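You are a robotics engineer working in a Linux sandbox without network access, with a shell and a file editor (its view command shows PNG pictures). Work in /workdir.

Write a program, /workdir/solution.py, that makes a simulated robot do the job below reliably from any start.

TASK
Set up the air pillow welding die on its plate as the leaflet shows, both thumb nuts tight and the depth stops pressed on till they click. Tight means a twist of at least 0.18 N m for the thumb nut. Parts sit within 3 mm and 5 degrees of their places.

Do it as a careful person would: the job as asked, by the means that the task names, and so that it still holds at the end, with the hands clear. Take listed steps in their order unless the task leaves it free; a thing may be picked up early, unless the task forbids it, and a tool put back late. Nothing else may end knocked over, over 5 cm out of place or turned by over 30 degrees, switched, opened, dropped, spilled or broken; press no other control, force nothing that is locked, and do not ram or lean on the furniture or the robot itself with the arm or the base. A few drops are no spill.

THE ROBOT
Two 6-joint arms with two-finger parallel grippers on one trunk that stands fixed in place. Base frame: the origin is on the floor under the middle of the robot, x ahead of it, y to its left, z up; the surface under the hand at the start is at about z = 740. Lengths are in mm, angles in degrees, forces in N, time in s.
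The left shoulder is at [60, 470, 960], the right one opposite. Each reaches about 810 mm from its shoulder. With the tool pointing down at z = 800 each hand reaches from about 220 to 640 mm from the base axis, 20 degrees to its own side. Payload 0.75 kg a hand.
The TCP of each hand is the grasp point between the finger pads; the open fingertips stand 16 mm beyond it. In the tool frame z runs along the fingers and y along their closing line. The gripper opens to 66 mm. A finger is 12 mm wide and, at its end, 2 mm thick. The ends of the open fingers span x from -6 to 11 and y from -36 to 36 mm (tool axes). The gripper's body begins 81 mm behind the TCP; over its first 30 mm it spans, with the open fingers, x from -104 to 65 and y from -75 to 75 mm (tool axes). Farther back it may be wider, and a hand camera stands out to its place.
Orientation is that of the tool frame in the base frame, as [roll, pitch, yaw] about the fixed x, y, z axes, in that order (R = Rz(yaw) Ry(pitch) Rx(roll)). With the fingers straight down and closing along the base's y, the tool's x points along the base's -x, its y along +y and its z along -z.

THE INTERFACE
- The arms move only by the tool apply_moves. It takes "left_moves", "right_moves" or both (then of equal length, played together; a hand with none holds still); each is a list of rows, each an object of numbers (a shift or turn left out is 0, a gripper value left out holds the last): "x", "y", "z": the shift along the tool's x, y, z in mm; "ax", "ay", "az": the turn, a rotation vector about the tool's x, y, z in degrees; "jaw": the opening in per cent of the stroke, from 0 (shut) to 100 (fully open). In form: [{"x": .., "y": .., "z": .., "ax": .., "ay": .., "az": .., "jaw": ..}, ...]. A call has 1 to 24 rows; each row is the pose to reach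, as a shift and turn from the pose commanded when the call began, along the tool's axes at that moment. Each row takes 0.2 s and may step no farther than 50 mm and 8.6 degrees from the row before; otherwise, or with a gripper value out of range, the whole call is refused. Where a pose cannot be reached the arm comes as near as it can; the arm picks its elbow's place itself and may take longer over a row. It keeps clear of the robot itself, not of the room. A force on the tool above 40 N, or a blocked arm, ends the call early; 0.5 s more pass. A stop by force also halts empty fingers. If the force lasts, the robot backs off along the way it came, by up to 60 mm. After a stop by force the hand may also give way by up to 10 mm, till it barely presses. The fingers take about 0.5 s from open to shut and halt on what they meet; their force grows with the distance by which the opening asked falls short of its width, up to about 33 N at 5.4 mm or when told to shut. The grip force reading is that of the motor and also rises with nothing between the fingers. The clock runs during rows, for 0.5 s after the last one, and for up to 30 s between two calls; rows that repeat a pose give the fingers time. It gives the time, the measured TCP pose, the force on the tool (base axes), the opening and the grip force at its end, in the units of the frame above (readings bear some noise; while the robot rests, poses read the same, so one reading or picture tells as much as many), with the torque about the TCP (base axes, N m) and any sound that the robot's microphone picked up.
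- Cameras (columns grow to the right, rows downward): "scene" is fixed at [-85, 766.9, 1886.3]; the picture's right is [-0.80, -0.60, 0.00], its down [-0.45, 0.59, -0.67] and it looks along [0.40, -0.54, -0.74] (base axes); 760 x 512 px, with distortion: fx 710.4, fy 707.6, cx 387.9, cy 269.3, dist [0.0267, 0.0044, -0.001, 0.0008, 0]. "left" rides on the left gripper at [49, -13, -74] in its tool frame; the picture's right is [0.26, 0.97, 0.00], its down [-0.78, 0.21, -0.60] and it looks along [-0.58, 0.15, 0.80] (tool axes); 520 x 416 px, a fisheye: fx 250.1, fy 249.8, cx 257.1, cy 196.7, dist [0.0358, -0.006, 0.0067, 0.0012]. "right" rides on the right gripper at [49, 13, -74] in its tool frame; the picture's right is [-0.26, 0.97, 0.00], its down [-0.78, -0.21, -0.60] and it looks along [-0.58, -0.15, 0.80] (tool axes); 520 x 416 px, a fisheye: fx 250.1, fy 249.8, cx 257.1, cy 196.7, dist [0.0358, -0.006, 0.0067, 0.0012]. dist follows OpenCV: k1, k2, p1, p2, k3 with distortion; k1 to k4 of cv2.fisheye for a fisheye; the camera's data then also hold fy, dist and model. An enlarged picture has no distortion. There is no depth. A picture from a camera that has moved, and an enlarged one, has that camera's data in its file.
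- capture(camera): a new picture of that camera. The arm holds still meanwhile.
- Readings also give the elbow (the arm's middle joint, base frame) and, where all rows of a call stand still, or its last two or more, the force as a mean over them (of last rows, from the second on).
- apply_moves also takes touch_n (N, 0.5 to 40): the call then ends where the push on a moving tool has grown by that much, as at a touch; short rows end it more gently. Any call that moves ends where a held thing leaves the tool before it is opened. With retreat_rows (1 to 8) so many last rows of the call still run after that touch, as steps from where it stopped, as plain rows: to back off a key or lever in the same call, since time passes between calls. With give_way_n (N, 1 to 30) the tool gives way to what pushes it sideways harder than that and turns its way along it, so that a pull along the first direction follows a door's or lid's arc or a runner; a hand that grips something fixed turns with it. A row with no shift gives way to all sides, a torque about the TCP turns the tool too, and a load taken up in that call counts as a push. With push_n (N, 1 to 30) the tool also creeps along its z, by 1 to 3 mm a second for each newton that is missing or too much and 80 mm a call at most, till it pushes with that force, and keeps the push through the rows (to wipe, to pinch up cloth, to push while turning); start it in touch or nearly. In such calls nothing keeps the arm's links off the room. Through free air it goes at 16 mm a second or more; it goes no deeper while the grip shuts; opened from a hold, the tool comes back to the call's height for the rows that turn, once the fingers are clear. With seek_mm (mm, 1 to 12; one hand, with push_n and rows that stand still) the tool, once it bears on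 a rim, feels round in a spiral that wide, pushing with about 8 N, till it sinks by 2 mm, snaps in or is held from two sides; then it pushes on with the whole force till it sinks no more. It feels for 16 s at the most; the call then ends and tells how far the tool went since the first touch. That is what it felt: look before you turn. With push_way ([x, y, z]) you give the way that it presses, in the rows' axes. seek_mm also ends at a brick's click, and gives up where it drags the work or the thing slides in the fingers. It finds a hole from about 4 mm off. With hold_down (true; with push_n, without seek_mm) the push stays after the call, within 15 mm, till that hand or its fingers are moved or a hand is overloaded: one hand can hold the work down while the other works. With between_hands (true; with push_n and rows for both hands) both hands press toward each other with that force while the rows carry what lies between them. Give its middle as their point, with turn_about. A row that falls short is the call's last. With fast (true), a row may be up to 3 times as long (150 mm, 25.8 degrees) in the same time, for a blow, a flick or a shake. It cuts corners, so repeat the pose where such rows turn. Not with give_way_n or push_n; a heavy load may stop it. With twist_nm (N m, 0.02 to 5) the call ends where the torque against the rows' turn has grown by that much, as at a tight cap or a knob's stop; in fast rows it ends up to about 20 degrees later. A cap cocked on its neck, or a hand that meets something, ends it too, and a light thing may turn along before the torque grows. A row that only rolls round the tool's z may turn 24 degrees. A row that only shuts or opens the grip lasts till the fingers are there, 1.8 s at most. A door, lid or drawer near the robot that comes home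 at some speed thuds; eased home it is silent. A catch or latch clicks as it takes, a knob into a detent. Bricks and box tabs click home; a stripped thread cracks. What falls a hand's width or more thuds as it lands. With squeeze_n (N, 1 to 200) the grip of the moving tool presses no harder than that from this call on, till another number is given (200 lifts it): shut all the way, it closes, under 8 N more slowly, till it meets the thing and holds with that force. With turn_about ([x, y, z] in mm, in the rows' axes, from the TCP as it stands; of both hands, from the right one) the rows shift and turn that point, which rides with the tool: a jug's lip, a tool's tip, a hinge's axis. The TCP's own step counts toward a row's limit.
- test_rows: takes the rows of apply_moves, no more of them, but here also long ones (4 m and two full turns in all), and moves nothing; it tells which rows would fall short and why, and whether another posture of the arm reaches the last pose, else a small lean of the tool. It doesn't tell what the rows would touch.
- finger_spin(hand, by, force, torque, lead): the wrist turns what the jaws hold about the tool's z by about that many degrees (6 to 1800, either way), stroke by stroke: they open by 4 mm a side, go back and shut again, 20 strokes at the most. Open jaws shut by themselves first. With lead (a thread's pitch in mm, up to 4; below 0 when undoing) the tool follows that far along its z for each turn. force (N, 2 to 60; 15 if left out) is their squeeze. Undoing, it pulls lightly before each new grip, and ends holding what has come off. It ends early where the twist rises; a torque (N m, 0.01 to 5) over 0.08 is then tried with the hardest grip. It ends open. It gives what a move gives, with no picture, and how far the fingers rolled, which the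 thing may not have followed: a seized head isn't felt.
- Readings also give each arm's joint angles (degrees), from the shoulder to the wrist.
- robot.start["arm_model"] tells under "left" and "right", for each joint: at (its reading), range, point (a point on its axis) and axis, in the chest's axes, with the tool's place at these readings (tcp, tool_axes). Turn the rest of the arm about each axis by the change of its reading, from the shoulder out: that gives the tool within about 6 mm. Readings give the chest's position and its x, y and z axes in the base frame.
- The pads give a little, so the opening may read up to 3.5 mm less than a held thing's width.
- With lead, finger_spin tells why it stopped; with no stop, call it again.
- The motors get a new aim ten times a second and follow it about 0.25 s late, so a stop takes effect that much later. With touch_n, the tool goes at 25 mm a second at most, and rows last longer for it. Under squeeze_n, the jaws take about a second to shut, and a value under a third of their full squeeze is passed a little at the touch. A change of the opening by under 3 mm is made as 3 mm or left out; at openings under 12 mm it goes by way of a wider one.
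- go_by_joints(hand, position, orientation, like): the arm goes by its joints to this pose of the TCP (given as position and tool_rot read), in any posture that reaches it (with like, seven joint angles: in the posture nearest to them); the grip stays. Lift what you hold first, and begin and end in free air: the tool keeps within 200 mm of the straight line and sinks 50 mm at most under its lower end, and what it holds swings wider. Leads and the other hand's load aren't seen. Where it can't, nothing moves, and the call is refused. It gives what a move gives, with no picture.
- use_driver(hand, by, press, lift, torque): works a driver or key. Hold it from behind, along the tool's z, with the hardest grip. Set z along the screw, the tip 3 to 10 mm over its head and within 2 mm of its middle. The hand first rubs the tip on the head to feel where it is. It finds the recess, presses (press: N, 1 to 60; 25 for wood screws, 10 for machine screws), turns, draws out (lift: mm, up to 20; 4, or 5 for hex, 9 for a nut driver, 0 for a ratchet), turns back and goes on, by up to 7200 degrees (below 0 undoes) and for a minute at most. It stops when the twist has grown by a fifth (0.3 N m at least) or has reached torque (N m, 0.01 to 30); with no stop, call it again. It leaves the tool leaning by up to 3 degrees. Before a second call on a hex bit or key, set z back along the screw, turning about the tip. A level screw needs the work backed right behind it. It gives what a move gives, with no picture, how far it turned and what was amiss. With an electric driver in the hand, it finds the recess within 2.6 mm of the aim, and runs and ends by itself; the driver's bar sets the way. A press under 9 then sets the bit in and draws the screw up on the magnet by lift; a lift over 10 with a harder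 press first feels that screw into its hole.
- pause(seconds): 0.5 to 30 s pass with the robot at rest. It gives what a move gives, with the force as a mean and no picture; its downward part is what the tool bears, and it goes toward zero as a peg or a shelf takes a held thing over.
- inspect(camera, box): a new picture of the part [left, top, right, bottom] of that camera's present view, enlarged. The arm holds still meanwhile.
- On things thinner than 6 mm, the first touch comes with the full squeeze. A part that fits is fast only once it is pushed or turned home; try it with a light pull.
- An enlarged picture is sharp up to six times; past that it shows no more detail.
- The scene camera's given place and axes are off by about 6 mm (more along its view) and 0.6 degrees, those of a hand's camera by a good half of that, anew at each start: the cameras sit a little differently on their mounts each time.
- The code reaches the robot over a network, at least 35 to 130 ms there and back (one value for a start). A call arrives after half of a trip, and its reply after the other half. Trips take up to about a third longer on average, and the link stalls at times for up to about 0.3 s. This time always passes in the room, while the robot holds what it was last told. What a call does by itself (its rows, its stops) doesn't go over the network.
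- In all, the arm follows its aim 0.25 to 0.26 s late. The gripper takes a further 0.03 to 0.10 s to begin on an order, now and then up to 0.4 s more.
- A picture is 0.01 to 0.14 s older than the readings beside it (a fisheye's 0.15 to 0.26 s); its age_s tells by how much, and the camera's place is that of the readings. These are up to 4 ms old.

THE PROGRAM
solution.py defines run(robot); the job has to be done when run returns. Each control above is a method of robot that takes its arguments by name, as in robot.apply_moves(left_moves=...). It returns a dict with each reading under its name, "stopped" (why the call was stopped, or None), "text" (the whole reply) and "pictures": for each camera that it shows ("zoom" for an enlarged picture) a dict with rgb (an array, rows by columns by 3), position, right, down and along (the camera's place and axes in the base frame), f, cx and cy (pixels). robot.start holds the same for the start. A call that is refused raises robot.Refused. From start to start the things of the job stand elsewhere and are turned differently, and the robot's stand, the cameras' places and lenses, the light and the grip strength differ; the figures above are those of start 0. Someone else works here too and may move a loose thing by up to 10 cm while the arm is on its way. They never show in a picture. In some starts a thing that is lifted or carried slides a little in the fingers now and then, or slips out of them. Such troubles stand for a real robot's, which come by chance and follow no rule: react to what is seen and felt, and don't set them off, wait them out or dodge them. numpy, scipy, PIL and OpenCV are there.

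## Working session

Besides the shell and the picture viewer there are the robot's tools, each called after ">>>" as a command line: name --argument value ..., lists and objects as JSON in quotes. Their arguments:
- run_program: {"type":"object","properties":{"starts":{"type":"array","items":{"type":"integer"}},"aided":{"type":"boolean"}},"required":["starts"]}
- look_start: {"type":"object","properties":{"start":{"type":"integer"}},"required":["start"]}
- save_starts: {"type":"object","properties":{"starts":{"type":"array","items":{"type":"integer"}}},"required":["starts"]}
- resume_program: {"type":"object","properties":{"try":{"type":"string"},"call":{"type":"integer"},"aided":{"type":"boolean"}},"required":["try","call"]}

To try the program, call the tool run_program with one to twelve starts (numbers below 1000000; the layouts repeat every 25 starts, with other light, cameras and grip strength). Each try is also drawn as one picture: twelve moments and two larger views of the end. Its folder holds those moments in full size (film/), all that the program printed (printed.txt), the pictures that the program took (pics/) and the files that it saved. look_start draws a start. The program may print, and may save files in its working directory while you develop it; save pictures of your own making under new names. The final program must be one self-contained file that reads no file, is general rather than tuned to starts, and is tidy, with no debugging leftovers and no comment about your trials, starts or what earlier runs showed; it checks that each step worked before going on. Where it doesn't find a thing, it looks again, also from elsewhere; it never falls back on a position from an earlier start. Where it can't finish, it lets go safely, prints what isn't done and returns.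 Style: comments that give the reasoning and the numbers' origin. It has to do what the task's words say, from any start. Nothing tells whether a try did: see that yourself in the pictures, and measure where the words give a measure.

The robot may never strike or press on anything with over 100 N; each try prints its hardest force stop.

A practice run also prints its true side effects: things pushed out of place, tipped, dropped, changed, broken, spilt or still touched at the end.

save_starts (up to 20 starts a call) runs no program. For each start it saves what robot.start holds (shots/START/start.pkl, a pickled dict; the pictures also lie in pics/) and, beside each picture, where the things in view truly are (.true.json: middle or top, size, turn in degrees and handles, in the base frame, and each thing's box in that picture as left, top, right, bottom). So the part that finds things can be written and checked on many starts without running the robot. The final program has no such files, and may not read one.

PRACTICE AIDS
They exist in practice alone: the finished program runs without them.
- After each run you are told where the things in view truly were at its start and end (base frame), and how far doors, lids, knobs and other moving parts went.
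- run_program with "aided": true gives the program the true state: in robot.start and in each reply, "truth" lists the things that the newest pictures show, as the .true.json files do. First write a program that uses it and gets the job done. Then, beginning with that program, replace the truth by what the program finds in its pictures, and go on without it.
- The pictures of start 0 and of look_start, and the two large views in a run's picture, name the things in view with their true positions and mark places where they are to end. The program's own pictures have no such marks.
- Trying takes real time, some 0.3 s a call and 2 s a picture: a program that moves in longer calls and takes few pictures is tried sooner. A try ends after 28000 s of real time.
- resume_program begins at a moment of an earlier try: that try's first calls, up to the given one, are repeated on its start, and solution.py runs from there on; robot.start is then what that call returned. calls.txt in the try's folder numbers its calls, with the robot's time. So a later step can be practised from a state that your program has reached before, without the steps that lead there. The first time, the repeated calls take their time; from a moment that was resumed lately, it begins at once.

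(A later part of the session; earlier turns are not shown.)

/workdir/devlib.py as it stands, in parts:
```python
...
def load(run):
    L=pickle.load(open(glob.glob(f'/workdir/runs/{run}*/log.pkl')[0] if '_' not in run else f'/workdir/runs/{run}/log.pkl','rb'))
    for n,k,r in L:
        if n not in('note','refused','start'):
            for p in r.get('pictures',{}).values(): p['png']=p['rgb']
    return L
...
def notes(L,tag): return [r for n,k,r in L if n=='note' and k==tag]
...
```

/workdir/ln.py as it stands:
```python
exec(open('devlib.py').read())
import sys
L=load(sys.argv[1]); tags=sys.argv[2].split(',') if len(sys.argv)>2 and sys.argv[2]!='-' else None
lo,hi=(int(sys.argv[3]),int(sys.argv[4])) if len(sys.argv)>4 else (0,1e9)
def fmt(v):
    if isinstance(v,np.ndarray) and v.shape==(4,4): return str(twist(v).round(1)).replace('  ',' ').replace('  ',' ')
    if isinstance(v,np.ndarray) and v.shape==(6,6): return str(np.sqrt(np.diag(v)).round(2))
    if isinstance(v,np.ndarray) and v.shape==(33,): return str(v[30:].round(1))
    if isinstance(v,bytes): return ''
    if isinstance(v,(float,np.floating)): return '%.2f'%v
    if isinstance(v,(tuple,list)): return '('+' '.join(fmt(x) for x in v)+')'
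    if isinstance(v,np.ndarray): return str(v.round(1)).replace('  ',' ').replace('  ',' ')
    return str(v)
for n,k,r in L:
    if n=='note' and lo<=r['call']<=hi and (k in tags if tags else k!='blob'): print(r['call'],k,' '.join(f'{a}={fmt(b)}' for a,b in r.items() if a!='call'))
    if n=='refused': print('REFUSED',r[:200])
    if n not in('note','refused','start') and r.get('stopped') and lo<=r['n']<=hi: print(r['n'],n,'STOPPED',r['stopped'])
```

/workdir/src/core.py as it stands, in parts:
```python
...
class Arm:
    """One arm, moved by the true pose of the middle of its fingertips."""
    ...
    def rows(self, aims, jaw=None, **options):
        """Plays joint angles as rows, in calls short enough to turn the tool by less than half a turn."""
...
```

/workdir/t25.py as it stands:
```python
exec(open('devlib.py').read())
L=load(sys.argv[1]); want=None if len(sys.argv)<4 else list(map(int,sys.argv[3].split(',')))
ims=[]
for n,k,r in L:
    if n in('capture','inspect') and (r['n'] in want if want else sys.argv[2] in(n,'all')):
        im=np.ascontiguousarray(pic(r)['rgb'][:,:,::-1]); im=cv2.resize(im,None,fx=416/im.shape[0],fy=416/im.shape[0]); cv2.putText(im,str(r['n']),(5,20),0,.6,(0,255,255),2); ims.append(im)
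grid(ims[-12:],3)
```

>>> resume_program --try "029_start3" --call 355

```text
start 3: the program ran to its end; ended at 837 s after 378 calls; force stops 0; side effects: none; picture: runs/030_start3/film.png
truly, at the start (base frame, mm): die plate middle [555.0, 0.0, 759.0], turned -90.0 degrees; corner rule middle [364.0, 253.0, 757.0], turned -61.0 degrees; corner rule middle [523.0, 348.0, 757.0], turned -21.0 degrees; corner rule middle [399.0, -345.0, 757.0], turned -111.0 degrees; corner rule middle [522.0, -405.0, 757.0], turned 96.0 degrees; long rule middle [518.0, 225.0, 757.0], turned 8.0 degrees; short rule middle [454.0, -236.0, 757.0], turned -5.0 degrees; clamp bar middle [430.0, -280.0, 745.0], turned -89.0 degrees; long rule middle [559.0, 295.0, 757.0], turned -2.0 degrees; short rule middle [604.0, -219.0, 757.0], turned -3.0 degrees; clamp bar middle [533.0, -328.0, 745.0], turned -99.0 degrees; valve ring middle [622.0, 420.0, 753.0], turned -80.0 degrees; quilting button middle [598.0, 371.0, 753.0], turned -60.0 degrees; quilting button middle [745.0, 258.0, 753.0], turned -77.0 degrees; quilting button middle [656.0, -336.0, 753.0], turned -90.0 degrees; thumb nut middle [742.0, 310.0, 747.0], turned -64.0 degrees
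truly, at the end (base frame, mm): die plate middle [360.0, 0.0, 759.0], turned -89.0 degrees; corner rule middle [293.0, 121.0, 767.0], turned 91.0 degrees; corner rule middle [425.0, 122.0, 767.0], turned 1.0 degrees; corner rule middle [295.0, -122.0, 767.0], turned -179.0 degrees; corner rule middle [428.0, -120.0, 767.0], turned -89.0 degrees; long rule middle [518.0, 225.0, 757.0], turned 8.0 degrees; short rule middle [454.0, -236.0, 757.0], turned -5.0 degrees; clamp bar middle [430.0, -280.0, 745.0], turned -89.0 degrees; long rule middle [435.0, 0.0, 767.0], turned 91.0 degrees; short rule middle [604.0, -219.0, 757.0], turned -3.0 degrees; clamp bar middle [533.0, -328.0, 745.0], turned -99.0 degrees; valve ring middle [622.0, 420.0, 753.0], turned -80.0 degrees; quilting button middle [598.0, 371.0, 753.0], turned -60.0 degrees; quilting button middle [745.0, 258.0, 753.0], turned -77.0 degrees; quilting button middle [656.0, -336.0, 753.0], turned -90.0 degrees; thumb nut middle [742.0, 310.0, 747.0], turned -64.0 degrees
```

```bash
cd /workdir && python ln.py 030_start3 plan,trial,seat,trouble | cut -c1-170
```

```text
355 plan kind=corner cost=0.13 hand=left tilt=0 relay=False
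378 trial kind=corner hand=left off=[ 0.3 -0.5 -0.9 -0. 0. 0.2] high=-0.65 p=[ 1.1 0.3 -0.7 0.1 0.1 0.2]
384 trial kind=corner hand=left off=[ 0.2 0.5 0.1 0. 0. -0.3] high=-0.57 p=[ 1.3 0.6 -0.6 -0.1 -0.3 -0.3]
390 trial kind=corner hand=left off=[ 0.7 -0.9 0.5 -0. 0. 0. ] high=-0.74 p=[ 1.3 0.3 -0.7 0.4 -0. -0.2]
398 trial kind=corner hand=left off=[-0.4 -0.2 -0.9 -0. 0. 0.1] high=-0.68 p=[ 1.1 -0.1 -0.7 0.1 -0.3 0.1]
404 trial kind=corner hand=left off=[ 0.2 -0.2 1. 0. 0. 0.1] high=-0.97 p=[ 1.5 0.2 -1. -0. -0.3 -0.2]
412 trial kind=corner hand=left off=[ 0.4 -0.2 -0.7 0. 0. -0.1] high=-0.73 p=[ 1.3 0.3 -0.7 0. 0.1 -0.2]
418 trial kind=corner hand=left off=[-0. 0. 0. -0. 0. -0.] high=-0.75 p=[ 1.4 0.1 -0.7 -0.2 -0.2 0. ]
426 seat kind=corner error=[ 0.7 -0.1 2.4 -2.2 -2.5 0.8] share=0.74 count=194
426 plan kind=corner cost=0.15 hand=right tilt=0 relay=False
456 trial kind=corner hand=right off=[ 0.2 -0.3 -0.2 0. -0. 0.1] high=1.00 p=[ 0.6 0.1 1. 0. -0.1 0.1]
462 trial kind=corner hand=right off=[-0.8 0.7 0.6 -0. 0. -0.3] high=0.68 p=[ 0.7 0.6 0.7 -0.2 -0.1 -0.1]
470 trial kind=corner hand=right off=[-0.3 -0.7 -0.1 0. -0. -0.3] high=0.73 p=[ 0.5 0.3 0.7 -0.1 -0.2 -0.1]
478 trial kind=corner hand=right off=[-0.2 -0.6 -0.8 0. -0. 0.1] high=0.56 p=[ 0.5 0.2 0.6 -0. -0.2 0. ]
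490 trial kind=corner hand=right off=[-0.6 0.9 -0.3 -0. 0. 0.3] high=0.59 p=[ 0.7 0.4 0.6 -0.1 0. 0.2]
498 trial kind=corner hand=right off=[-0.1 0.9 -0. -0. 0. 0.3] high=0.59 p=[0.6 0.7 0.6 0. 0. 0.1]
504 trial kind=corner hand=right off=[ 0. -0. 0. -0. 0. 0.] high=0.48 p=[ 0.9 0.6 0.5 -0.1 -0. -0.1]
512 seat kind=corner error=[0.7 0.6 2.4 1.3 0.4 0.6] share=0.73 count=165
512 plan kind=corner cost=0.21 hand=right tilt=0 relay=False
538 trial kind=corner hand=right off=[-0.2 0.5 0.4 0. -0. 0.1] high=-1.24 p=[-0. 1.2 -1.2 -0. 0.2 0.1]
548 trial kind=corner hand=right off=[ 0.9 0.9 -1. 0. 0. 0.3] high=-1.39 p=[-0.5 1.7 -1.4 0.2 0.3 0.2]
556 trial kind=corner hand=right off=[-0.7 0.9 0.8 0. -0. -0.2] high=-1.19 p=[-0.7 1.1 -1.2 -0.2 0.3 -0.3]
564 trial kind=corner hand=right off=[ 0.6 0.8 -0.5 0. -0. 0.3] high=-1.35 p=[-0.9 1.3 -1.4 -0.2 0.5 0.1]
572 trial kind=corner hand=right off=[-0.9 0.5 0.2 -0. 0. -0.3] high=-1.55 p=[-0.6 1.5 -1.5 0.1 0.4 -0.5]
578 trial kind=corner hand=right off=[ 0.5 0. 0.9 -0. 0. -0.3] high=-0.23 p=[-0.8 1.2 -0.2 0.3 0.3 -0.3]
590 trial kind=corner hand=right off=[-0. -0. 0. 0. -0. -0.] high=-0.21 p=[-0.7 1.1 -0.2 0. 0.1 -0.1]
598 seat kind=corner error=[1.1 0.5 2.6 1.8 0.5 0.3] share=0.83 count=186
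598 plan kind=long cost=0.58 hand=left tilt=-8 relay=False
630 trial kind=long hand=left off=[ 0.8 -0.5 -0.8 -0. 0. 0. ] high=-0.38 p=[-0.5 -0.6 -0.4 0.2 0.3 0.1]
643 trial kind=long hand=left off=[ 0.6 0.1 -0.4 -0. 0. 0.1] high=-0.48 p=[-0.9 -0.3 -0.5 0.1 0.2 0.2]
668 trial kind=long hand=left off=[ 0.9 -0.3 0.1 0. 0. -0.2] high=-0.61 p=[-0.8 -0.4 -0.6 0.2 0.4 0. ]
679 trial kind=long hand=left off=[-0.2 0.8 -0.9 0. -0. 0.2] high=-0.55 p=[-1.3 -0.3 -0.5 -0. 0.3 0.2]
692 trial kind=long hand=left off=[-1. -0.3 -0.8 0. -0. 0.1] high=-0.63 p=[-1.9 -0.1 -0.6 0.3 0.2 0. ]
713 trial kind=long hand=left off=[ 0.9 -0.7 0.7 -0. -0. -0. ] high=-0.49 p=[-1.3 -0.3 -0.5 0.4 0.4 0.1]
725 trial kind=long hand=left off=[-0. 0. 0. -0. -0. 0.] high=-0.02 p=[-1.3 -0. -0. 0. 0.1 -0. ]
733 seat kind=long error=[ 0. -0.4 2.6 -3.8 0.5 0. ] share=0.68 count=219
```

```bash
cd /workdir
cat > t30.py <<'EOF'
exec(open('devlib.py').read())
for run in ['029_start0','029_start3','029_start5','030_start3']:
    L=load(run)
    print(run,[(r['n'],n,r['heard']) for n,k,r in L if n not in('note','refused','start') and r.get('heard')])
L=load('029_start3')
for n,k,r in L:
    if n not in('note','refused','start') and r['n'] in(1816,): print(r['text'][:900]); print(r.keys())
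EOF
python t30.py; python ln.py 029_start3 spot,plan 270 325 | cut -c1-200; python t25.py 029_start3 all 1771,1772,1823,1824,275,276
```

```text
029_start0 []
029_start3 [(1816, 'go_by_joints', 'snap')]
029_start5 []
030_start3 []
time_s: 1820.0
left_position: [284.5, 480.0, 976.0]
left_tool_rot: [179.8, 1.3, 178.0]
left_wrist_force: [1.9, -0.2, 0.3]
left_moment: [0.05, 0.02, 0.06]
left_width: 49.9
left_finger_force: 0.2
left_joint angles: [-2.5, -24.1, 0.0, 130.1, -0.1, 72.8, -4.6]
left_elbow: [-8.1, 466.8, 1258.1]
right_position: [313.9, -156.8, 780.8]
right_tool_rot: [178.7, 24.9, -53.8]
right_wrist_force: [2.6, 0.9, 24.3]
right_moment: [0.11, -0.24, 0.0]
right_width: 17.1
right_finger_force: 32.3
right_joint angles: [39.0, 29.8, 0.0, 109.9, 35.5, 46.4, -113.8]
right_elbow: [216.1, -344.2, 1190.9]
chest position: [-0.3, 0.0, 959.9]
chest axes: [[1.0, 0.0, 0.0002], [0.0, 1.0, -0.0001], [-0.0002, 0.0001, 1.0]]
heard: snap
dict_keys(['stopped', 'text', 'time_s', 'left_position', 'left_tool_rot', 'left_wrist_force', 'left_moment', 'left_width', 'left_finger_force', 'left_joint angles', 'left_elbow', 'right_position', 'right_tool_rot', 'right_wrist_force', 'right_moment', 'right_width', 'right_finger_force', 'right_joint angles', 'right_elbow', 'chest position', 'chest axes', 'heard', 'pictures', 'n'])
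272 plan kind=corner cost=0.15 hand=left tilt=0 relay=False
276 spot kind=corner T0=[360.5 251.7 740.3 -0. 0. -61.1] T=[360.5 251.7 740.3 -0. 0. -61.1] share=0.00 count=0
316 plan kind=corner cost=0.15 hand=left tilt=0 relay=False
320 spot kind=corner T0=[518.4 346.7 740.1 -0. 0. -22. ] T=[519.1 346.7 740. -0. 0. -19.6] share=0.80 count=49
REFUSED it found no way there; nothing moved
```

View /workdir/pics/a.png

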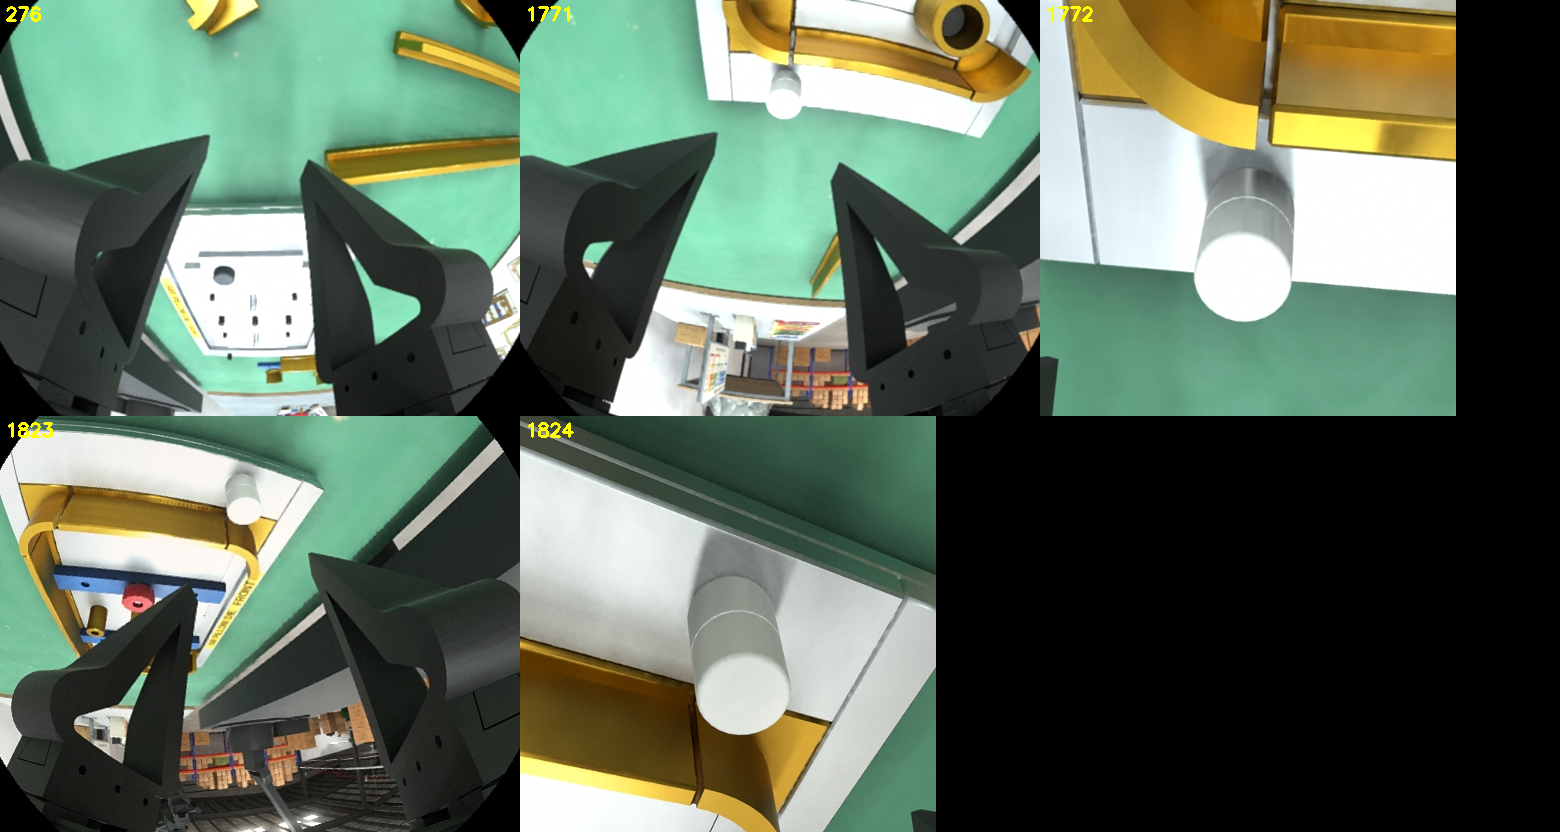

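```bash
cd /workdir && cat > t30.py <<'EOF'
exec(open('devlib.py').read())
for run in ['029_start0','029_start3','029_start5']:
    L=load(run); last=None
    for r in notes(L,'blob'):
        if r['call']!=last: print('\n',run,r['call'],end=': '); last=r['call']
        f=r['found']
        if r['n']>15 and r['n']<2000 and (not f or f[1]<0.75): print(r['colour'][:2],r['at'].round(),r['n'],f and (f[0],round(f[1],2)),end='; ')
    print(); print(open(f'runs/{run}/printed.txt').read()[:330].replace('\n',' | '))
EOF
python t30.py
```

```text
 029_start0 58: br [ 786. -169.] 283 ('short', 0.15); br [801. -21.] 217 None; br [883. 410.] 130 ('corner', 0.23); bl [ 812. -156.] 26 None; pa [391. 697.] 116 None; pa [559. 696.] 72 None; pa [662.  38.] 63 None; pa [662.  89.] 24 None; pa [ 888. -427.] 1268 None; pa [913. 415.] 749 None; 
 029_start0 616: br [ 655. -329.] 59 ('button', 0.73); br [ 784. -173.] 212 ('short', 0.2); br [783. -30.] 39 None; br [779.  -6.] 28 None; pa [410. 697.] 176 None; pa [571. 696.] 108 None; pa [ 683. -375.] 92 ('stop', 0.73); pa [ 887. -428.] 1229 None; pa [ 918. -157.] 152 None; 
 029_start0 730: br [ 783. -169.] 186 ('short', 0.23); br [782. -20.] 90 None; br [883. 411.] 126 ('short', 0.24); pa [386. 697.] 128 None; pa [556. 696.] 75 None; pa [ 887. -428.] 1245 None; pa [912. 414.] 751 None; pa [ 918. -157.] 150 None; 
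18 parts | 4 564 a long does not go in | 14 parts | 5 690 a long has slipped out of the fingers | 13 parts | goal - self.sag(goal) + self.PLAY * np.clip((goal - self.q) / 0.3, -1, 1)) |            ~~~~~~~~~^^^^^^^^^^^^^^^^^^^^^^^^^^^^^^^^^^^^^^^^^^^^^^^^^^^^^^^^^^^^^^^^^^^^^^^^^^^ |   File "solution.py", line 504, in send |     reply = self.rig

 029_start3 58: br [ 760. -202.] 286 ('short', 0.17); br [ 764. -140.] 19 None; br [ 790. -102.] 22 None; br [801. -46.] 323 ('short', 0.19); br [874. 416.] 108 ('corner', 0.25); pa [ 658. -114.] 75 None; pa [658.  17.] 276 None; pa [ 888. -423.] 1256 None; pa [858. -81.] 24 None; pa [879. -78.] 24 None; pa [907. 422.] 868 None; 
 029_start3 316: br [344. 320.] 287 ('corner', 0.72); br [ 757. -204.] 234 ('short', 0.17); br [775. -42.] 18 None; br [875. 416.] 91 ('corner', 0.21); pa [ 888. -422.] 1312 None; pa [908. 423.] 876 None; 
 029_start3 492: br [ 758. -205.] 230 ('short', 0.17); br [ 765. -138.] 17 None; pa [343. 697.] 24 None; pa [372. 697.] 22 None; pa [548. 697.] 34 None; pa [ 887. -422.] 1273 None; pa [916. 453.] 129 None; 
 029_start3 895: br [ 758. -204.] 247 ('short', 0.2); br [781. -69.] 16 None; pa [542. 697.] 18 None; pa [ 887. -423.] 1287 None; pa [917. 453.] 120 None; 
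 029_start3 1065: br [ 758. -204.] 252 ('short', 0.19); pa [ 888. -422.] 1310 None; pa [917. 454.] 108 ('stop', 0.52); 
18 parts | 0 276 a corner is not where it was | 18 parts | 1 443 a corner does not go in | 17 parts | 5 844 a long does not go in | 13 parts | 5 1014 a long does not go in | 13 parts | goal - self.sag(goal) + self.PLAY * np.clip((goal - self.q) / 0.3, -1, 1)) |            ~~~~~~~~~^^^^^^^^^^^^^^^^^^^^^^^^^^^^^^^^^^^^^^^^^^^^^^^^^^^^^^^^^^^^^^^^^^^^

 029_start5 58: br [ 787. -112.] 195 ('short', 0.15); br [809. -65.] 20 None; br [855.  25.] 170 None; br [883. 417.] 138 ('short', 0.26); bl [ 511. -356.] 725 ('bar', 0.65); pa [368. 697.] 82 None; pa [551. 697.] 40 None; pa [ 664. -133.] 36 None; pa [664. 134.] 21 None; pa [ 893. -420.] 1365 None; pa [909. 424.] 601 None; 
 029_start5 684: br [ 643. -227.] 60 ('button', 0.73); br [ 775. -116.] 119 None; pa [845. 174.] 1427 None; pa [ 892. -422.] 1379 None; pa [919. 455.] 43 None; 
 029_start5 881: br [304. 278.] 600 ('short', 0.73); br [ 642. -227.] 56 ('button', 0.68); br [ 774. -118.] 120 None; pa [844. 175.] 1377 None; pa [ 891. -423.] 1359 None; pa [919. 455.] 49 None; 
 029_start5 1057: br [ 643. -226.] 47 ('button', 0.55); br [ 778. -126.] 62 None; re [ 719. -316.] 153 ('nut', 0.67); pa [ 666. -327.] 81 ('stop', 0.54); pa [845. 175.] 1405 None; pa [ 893. -422.] 1347 None; pa [ 874. -141.] 17 None; pa [919. 455.] 57 None; pa [ 935. -402.] 18 None; 
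 029_start5 1221: br [304. 277.] 596 ('short', 0.74); br [ 642. -227.] 55 ('button', 0.66); br [ 775. -131.] 40 None; br [ 774. -102.] 25 None; pa [ 666. -327.] 84 ('stop', 0.74); pa [845. 173.] 1428 None; pa [ 891. -422.] 1338 None; pa [919. 455.] 46 None; 
 029_start5 1359: br [ 642. -227.] 57 ('button', 0.73); br [ 775. -117.] 134 None; pa [845. 174.] 1418 None; pa [ 892. -422.] 1354 None; pa [918. 454.] 57 None; 
18 parts | 4 633 a long does not go in | 14 parts | 4 832 a long does not go in | 14 parts | 5 1004 a long does not go in | 12 parts | 5 1170 a long does not go in | 14 parts | 6 1308 a short does not go in | 14 parts | goal - self.sag(goal) + self.PLAY * np.clip((goal - self.q) / 0.3, -1, 1)) |            ~~~~~~~~~^^^^^^^^^^^^^^^^^^^^^^^^^^^^^^^^^^^^^
```

```bash
cd /workdir && cat > t30.py <<'EOF'
exec(open('devlib.py').read())
for run in ['029_start0','029_start3','029_start5','030_start3']:
    L=load(run)
    s=np.array([(r['share'],r['count']) for r in notes(L,'plate')]); print(run,len(s),np.percentile(s[:,0],[0,5,25,50]),np.percentile(s[:,1],[0,5,25,50]))
    for tag in('spot','load'):
        d={}
        for r in notes(L,tag): d.setdefault(r['kind'],[]).append(r['share'])
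        print(tag,{k:round(min(v),2) for k,v in d.items()})
x=json.load(open(glob.glob('shots/2/pics/*scene*.true.json')[0]))
print([t for t in x['things'] if t['name'] not in ('corner rule','long rule','short rule','clamp bar','valve ring','quilting button','thumb nut','depth stop')])
EOF
python t30.py; ls start0/pics; ls shots/2/pics
```

```text
029_start0 55 [0.71 0.81 0.91 0.96] [ 75.   82.7 128.5 192. ]
spot {'corner': 0.79, 'long': 0.98, 'short': 0.95, 'ring': 0.8, 'button': 0.82}
load {'corner': 0.68, 'long': 0.52, 'short': 0.62, 'ring': 0.71, 'button': 0.7}
029_start3 89 [0.7  0.76 0.88 0.94] [ 76.   86.4 130.  176. ]
spot {'corner': 0.0, 'long': 0.82, 'short': 0.83, 'ring': 0.95, 'button': 0.91, 'bar': 1.0, 'nut': 0.73, 'stop': 1.0}
load {'corner': 0.59, 'long': 0.62, 'short': 0.74, 'ring': 0.78, 'button': 0.65, 'bar': 0.84, 'nut': 0.45, 'stop': 0.8}
029_start5 58 [0.7  0.75 0.88 0.93] [ 67.    77.7  121.25 177.  ]
spot {'short': 0.76, 'corner': 0.82, 'long': 0.99}
load {'short': 0.63, 'corner': 0.73, 'long': 0.52}
030_start3 36 [0.75 0.77 0.84 0.87] [ 86. 104. 123. 138.]
spot {'corner': 0.69, 'long': 1.0}
load {'corner': 0.65, 'long': 0.43}
[{'name': 'die plate', 'centre': [555.0, 0.0, 759.0], 'size': [344.0, 200.0, 39.0], 'yaw': -90.0, 'tilt': 0, 'foot_top_z': [740.0, 779.0], 'box': [306, 216, 426, 341]}]
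000_left.json
000_left.png
000_right.json
000_right.png
000_scene.json
000_scene.png
000_left.json
000_left.png
000_left.true.json
000_right.json
000_right.png
000_right.true.json
000_scene.json
000_scene.png
000_scene.true.json
```

```bash
cd /workdir; ls; wc -l src/*.py; cat mk.sh; cat src/kin.py
```

```text
_r.py
an1.py
cal.pkl
devlib.py
exp.py
fr.npy
ln.py
mk.sh
mont.py
pics
res.py
runs
shots
solution.py
src
src_bak_ctx3
src_bak_ctx4
start0
t1.py
t10.py
t11.py
t12.py
t13.py
t14.py
t15.py
t16.py
t17.py
t18.py
t19.py
t2.py
t20.py
t21.py
t22.py
t23.py
t24.py
t25.py
t26.py
t27.py
t28.py
t29.py
t3.py
t30.py
t31.py
t4.py
t5.py
t6.py
t7.py
t8.py
t9.py
  284 src/core.py
   39 src/dev.py
   58 src/job1.py
  186 src/job2.py
  159 src/job3.py
  339 src/job4.py
  122 src/kin.py
  266 src/vis.py
 1453 total
cd /workdir; cat src/kin.py src/vis.py src/core.py $(ls src/job*.py 2>/dev/null) src/dev.py ${1:-exp.py} > solution.py; python -c "import solution"
import pickle  # dev
import time

import cv2
import numpy as np
from scipy.linalg import block_diag
from scipy.spatial import ConvexHull
from scipy.spatial.transform import Rotation as Rot
from scipy.special import expit

# ---------------------------------------------------------------- poses and the arms' geometry
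# Lengths are in mm and angles in degrees; a pose is a 4 x 4 matrix. The links are those of the robot's arm model.
TABLE = 740.0
SIDE = {'left': 1, 'right': -1}
SHOULDER = {hand: np.array([60.0, 470 * side, 960]) for hand, side in SIDE.items()}
UPPER, FORE, HAND = np.array([59.55, 300.0]), 300.0, 199.7


def rotm(v):
    return cv2.Rodrigues(np.radians(np.asarray(v, float)))[0]


def rotvec(R):
    return np.degrees(Rot.from_matrix(R).as_rotvec())


def rx(a):
    return rotm([a, 0, 0])


def ry(a):
    return rotm([0, a, 0])


def rz(a):
    return rotm([0, 0, a])


def pose(R=np.eye(3), p=(0, 0, 0)):
    T = np.eye(4)
    T[:3, :3], T[:3, 3] = R, p
    return T


def inv(T):
    return pose(T[:3, :3].T, -T[:3, :3].T @ T[:3, 3])


def move(T, P):
    return P @ T[:3, :3].T + T[:3, 3]


def lifted(T, height):
    return pose(p=(0, 0, height)) @ T


def twist(T):
    return np.r_[T[:3, 3], rotvec(T[:3, :3])]


def untwist(x):
    return pose(rotm(x[3:]), x[:3])


def unit(v):
    return v / np.linalg.norm(v, axis=-1, keepdims=True)


def wrap(a):
    return (a + 180) % 360 - 180


def tool(azimuth, tilt):
    """Fingers down, with their tips leaning by `tilt` towards `azimuth`; they close across that direction."""
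    return rz(azimuth) @ ry(180 - tilt)


TIP = pose(p=(3.6, 0, 16))  # the middle of the fingertips in the tool frame


def fk(hand, q):
    """The tool's pose at the joint angles q: waist, shoulder, elbow, forearm roll, wrist pitch, wrist roll."""
    s = SIDE[hand]
    R = rz(-s * q[0]) @ ry(q[1])
    p = SHOULDER[hand] + R @ [UPPER[0], 0, UPPER[1]]
    R = R @ ry(q[2] - 90)
    p = p + R[:, 0] * FORE
    R = R @ rx(-s * q[3]) @ ry(q[4]) @ rx(-s * q[5]) @ ry(90)
    return pose(R, p + R[:, 2] * HAND)


def ik(hand, T):
    """The joint angles, elbow up, for one tool pose or a stack of them; NaN where out of reach."""
    s, upper, kink = SIDE[hand], np.hypot(*UPPER), np.arctan2(*UPPER)
    w = T[..., :3, 3] - T[..., :3, 2] * HAND - SHOULDER[hand]
    far = np.linalg.norm(w, axis=-1)
    d = np.where(far < upper + FORE, far, np.nan)
    waist, rise = np.arctan2(w[..., 1], w[..., 0]), np.arcsin(w[..., 2] / far)
    shoulder = np.pi / 2 - kink - rise - np.arccos((d * d + upper ** 2 - FORE ** 2) / (2 * upper * d))
    elbow = kink + np.arccos((d * d - upper ** 2 - FORE ** 2) / (2 * upper * FORE))
    # The forearm's axes, and the tool's axes in them, give the wrist's three angles.
    dip = shoulder + elbow - np.pi / 2
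    along = np.stack([np.cos(waist) * np.cos(dip), np.sin(waist) * np.cos(dip), -np.sin(dip)], -1)
    across = np.stack([-np.sin(waist), np.cos(waist), 0 * waist], -1)
    M = np.stack([along, across, np.cross(along, across)], -2) @ T[..., :3, :3]
    wrist = (-s * np.arctan2(M[..., 1, 2], -M[..., 2, 2]), np.arccos(np.clip(M[..., 0, 2], -1, 1)),
             -s * np.arctan2(M[..., 0, 1], -M[..., 0, 0]))
    return np.degrees(np.stack([-s * waist, shoulder, elbow, *wrist], -1))


def read_pose(reading, hand):
    turn = Rot.from_euler('xyz', reading[hand + '_tool_rot'], degrees=True)
    return pose(turn.as_matrix(), reading[hand + '_position'])


def read_q(reading, hand):
    """The third of the seven angles in a reading belongs to a joint that these arms don't have."""
    return np.delete(reading[hand + '_joint angles'], 2)


def reach(hand, T):
    return np.linalg.norm(T[:3, 3] - T[:3, 2] * HAND - SHOULDER[hand])
```

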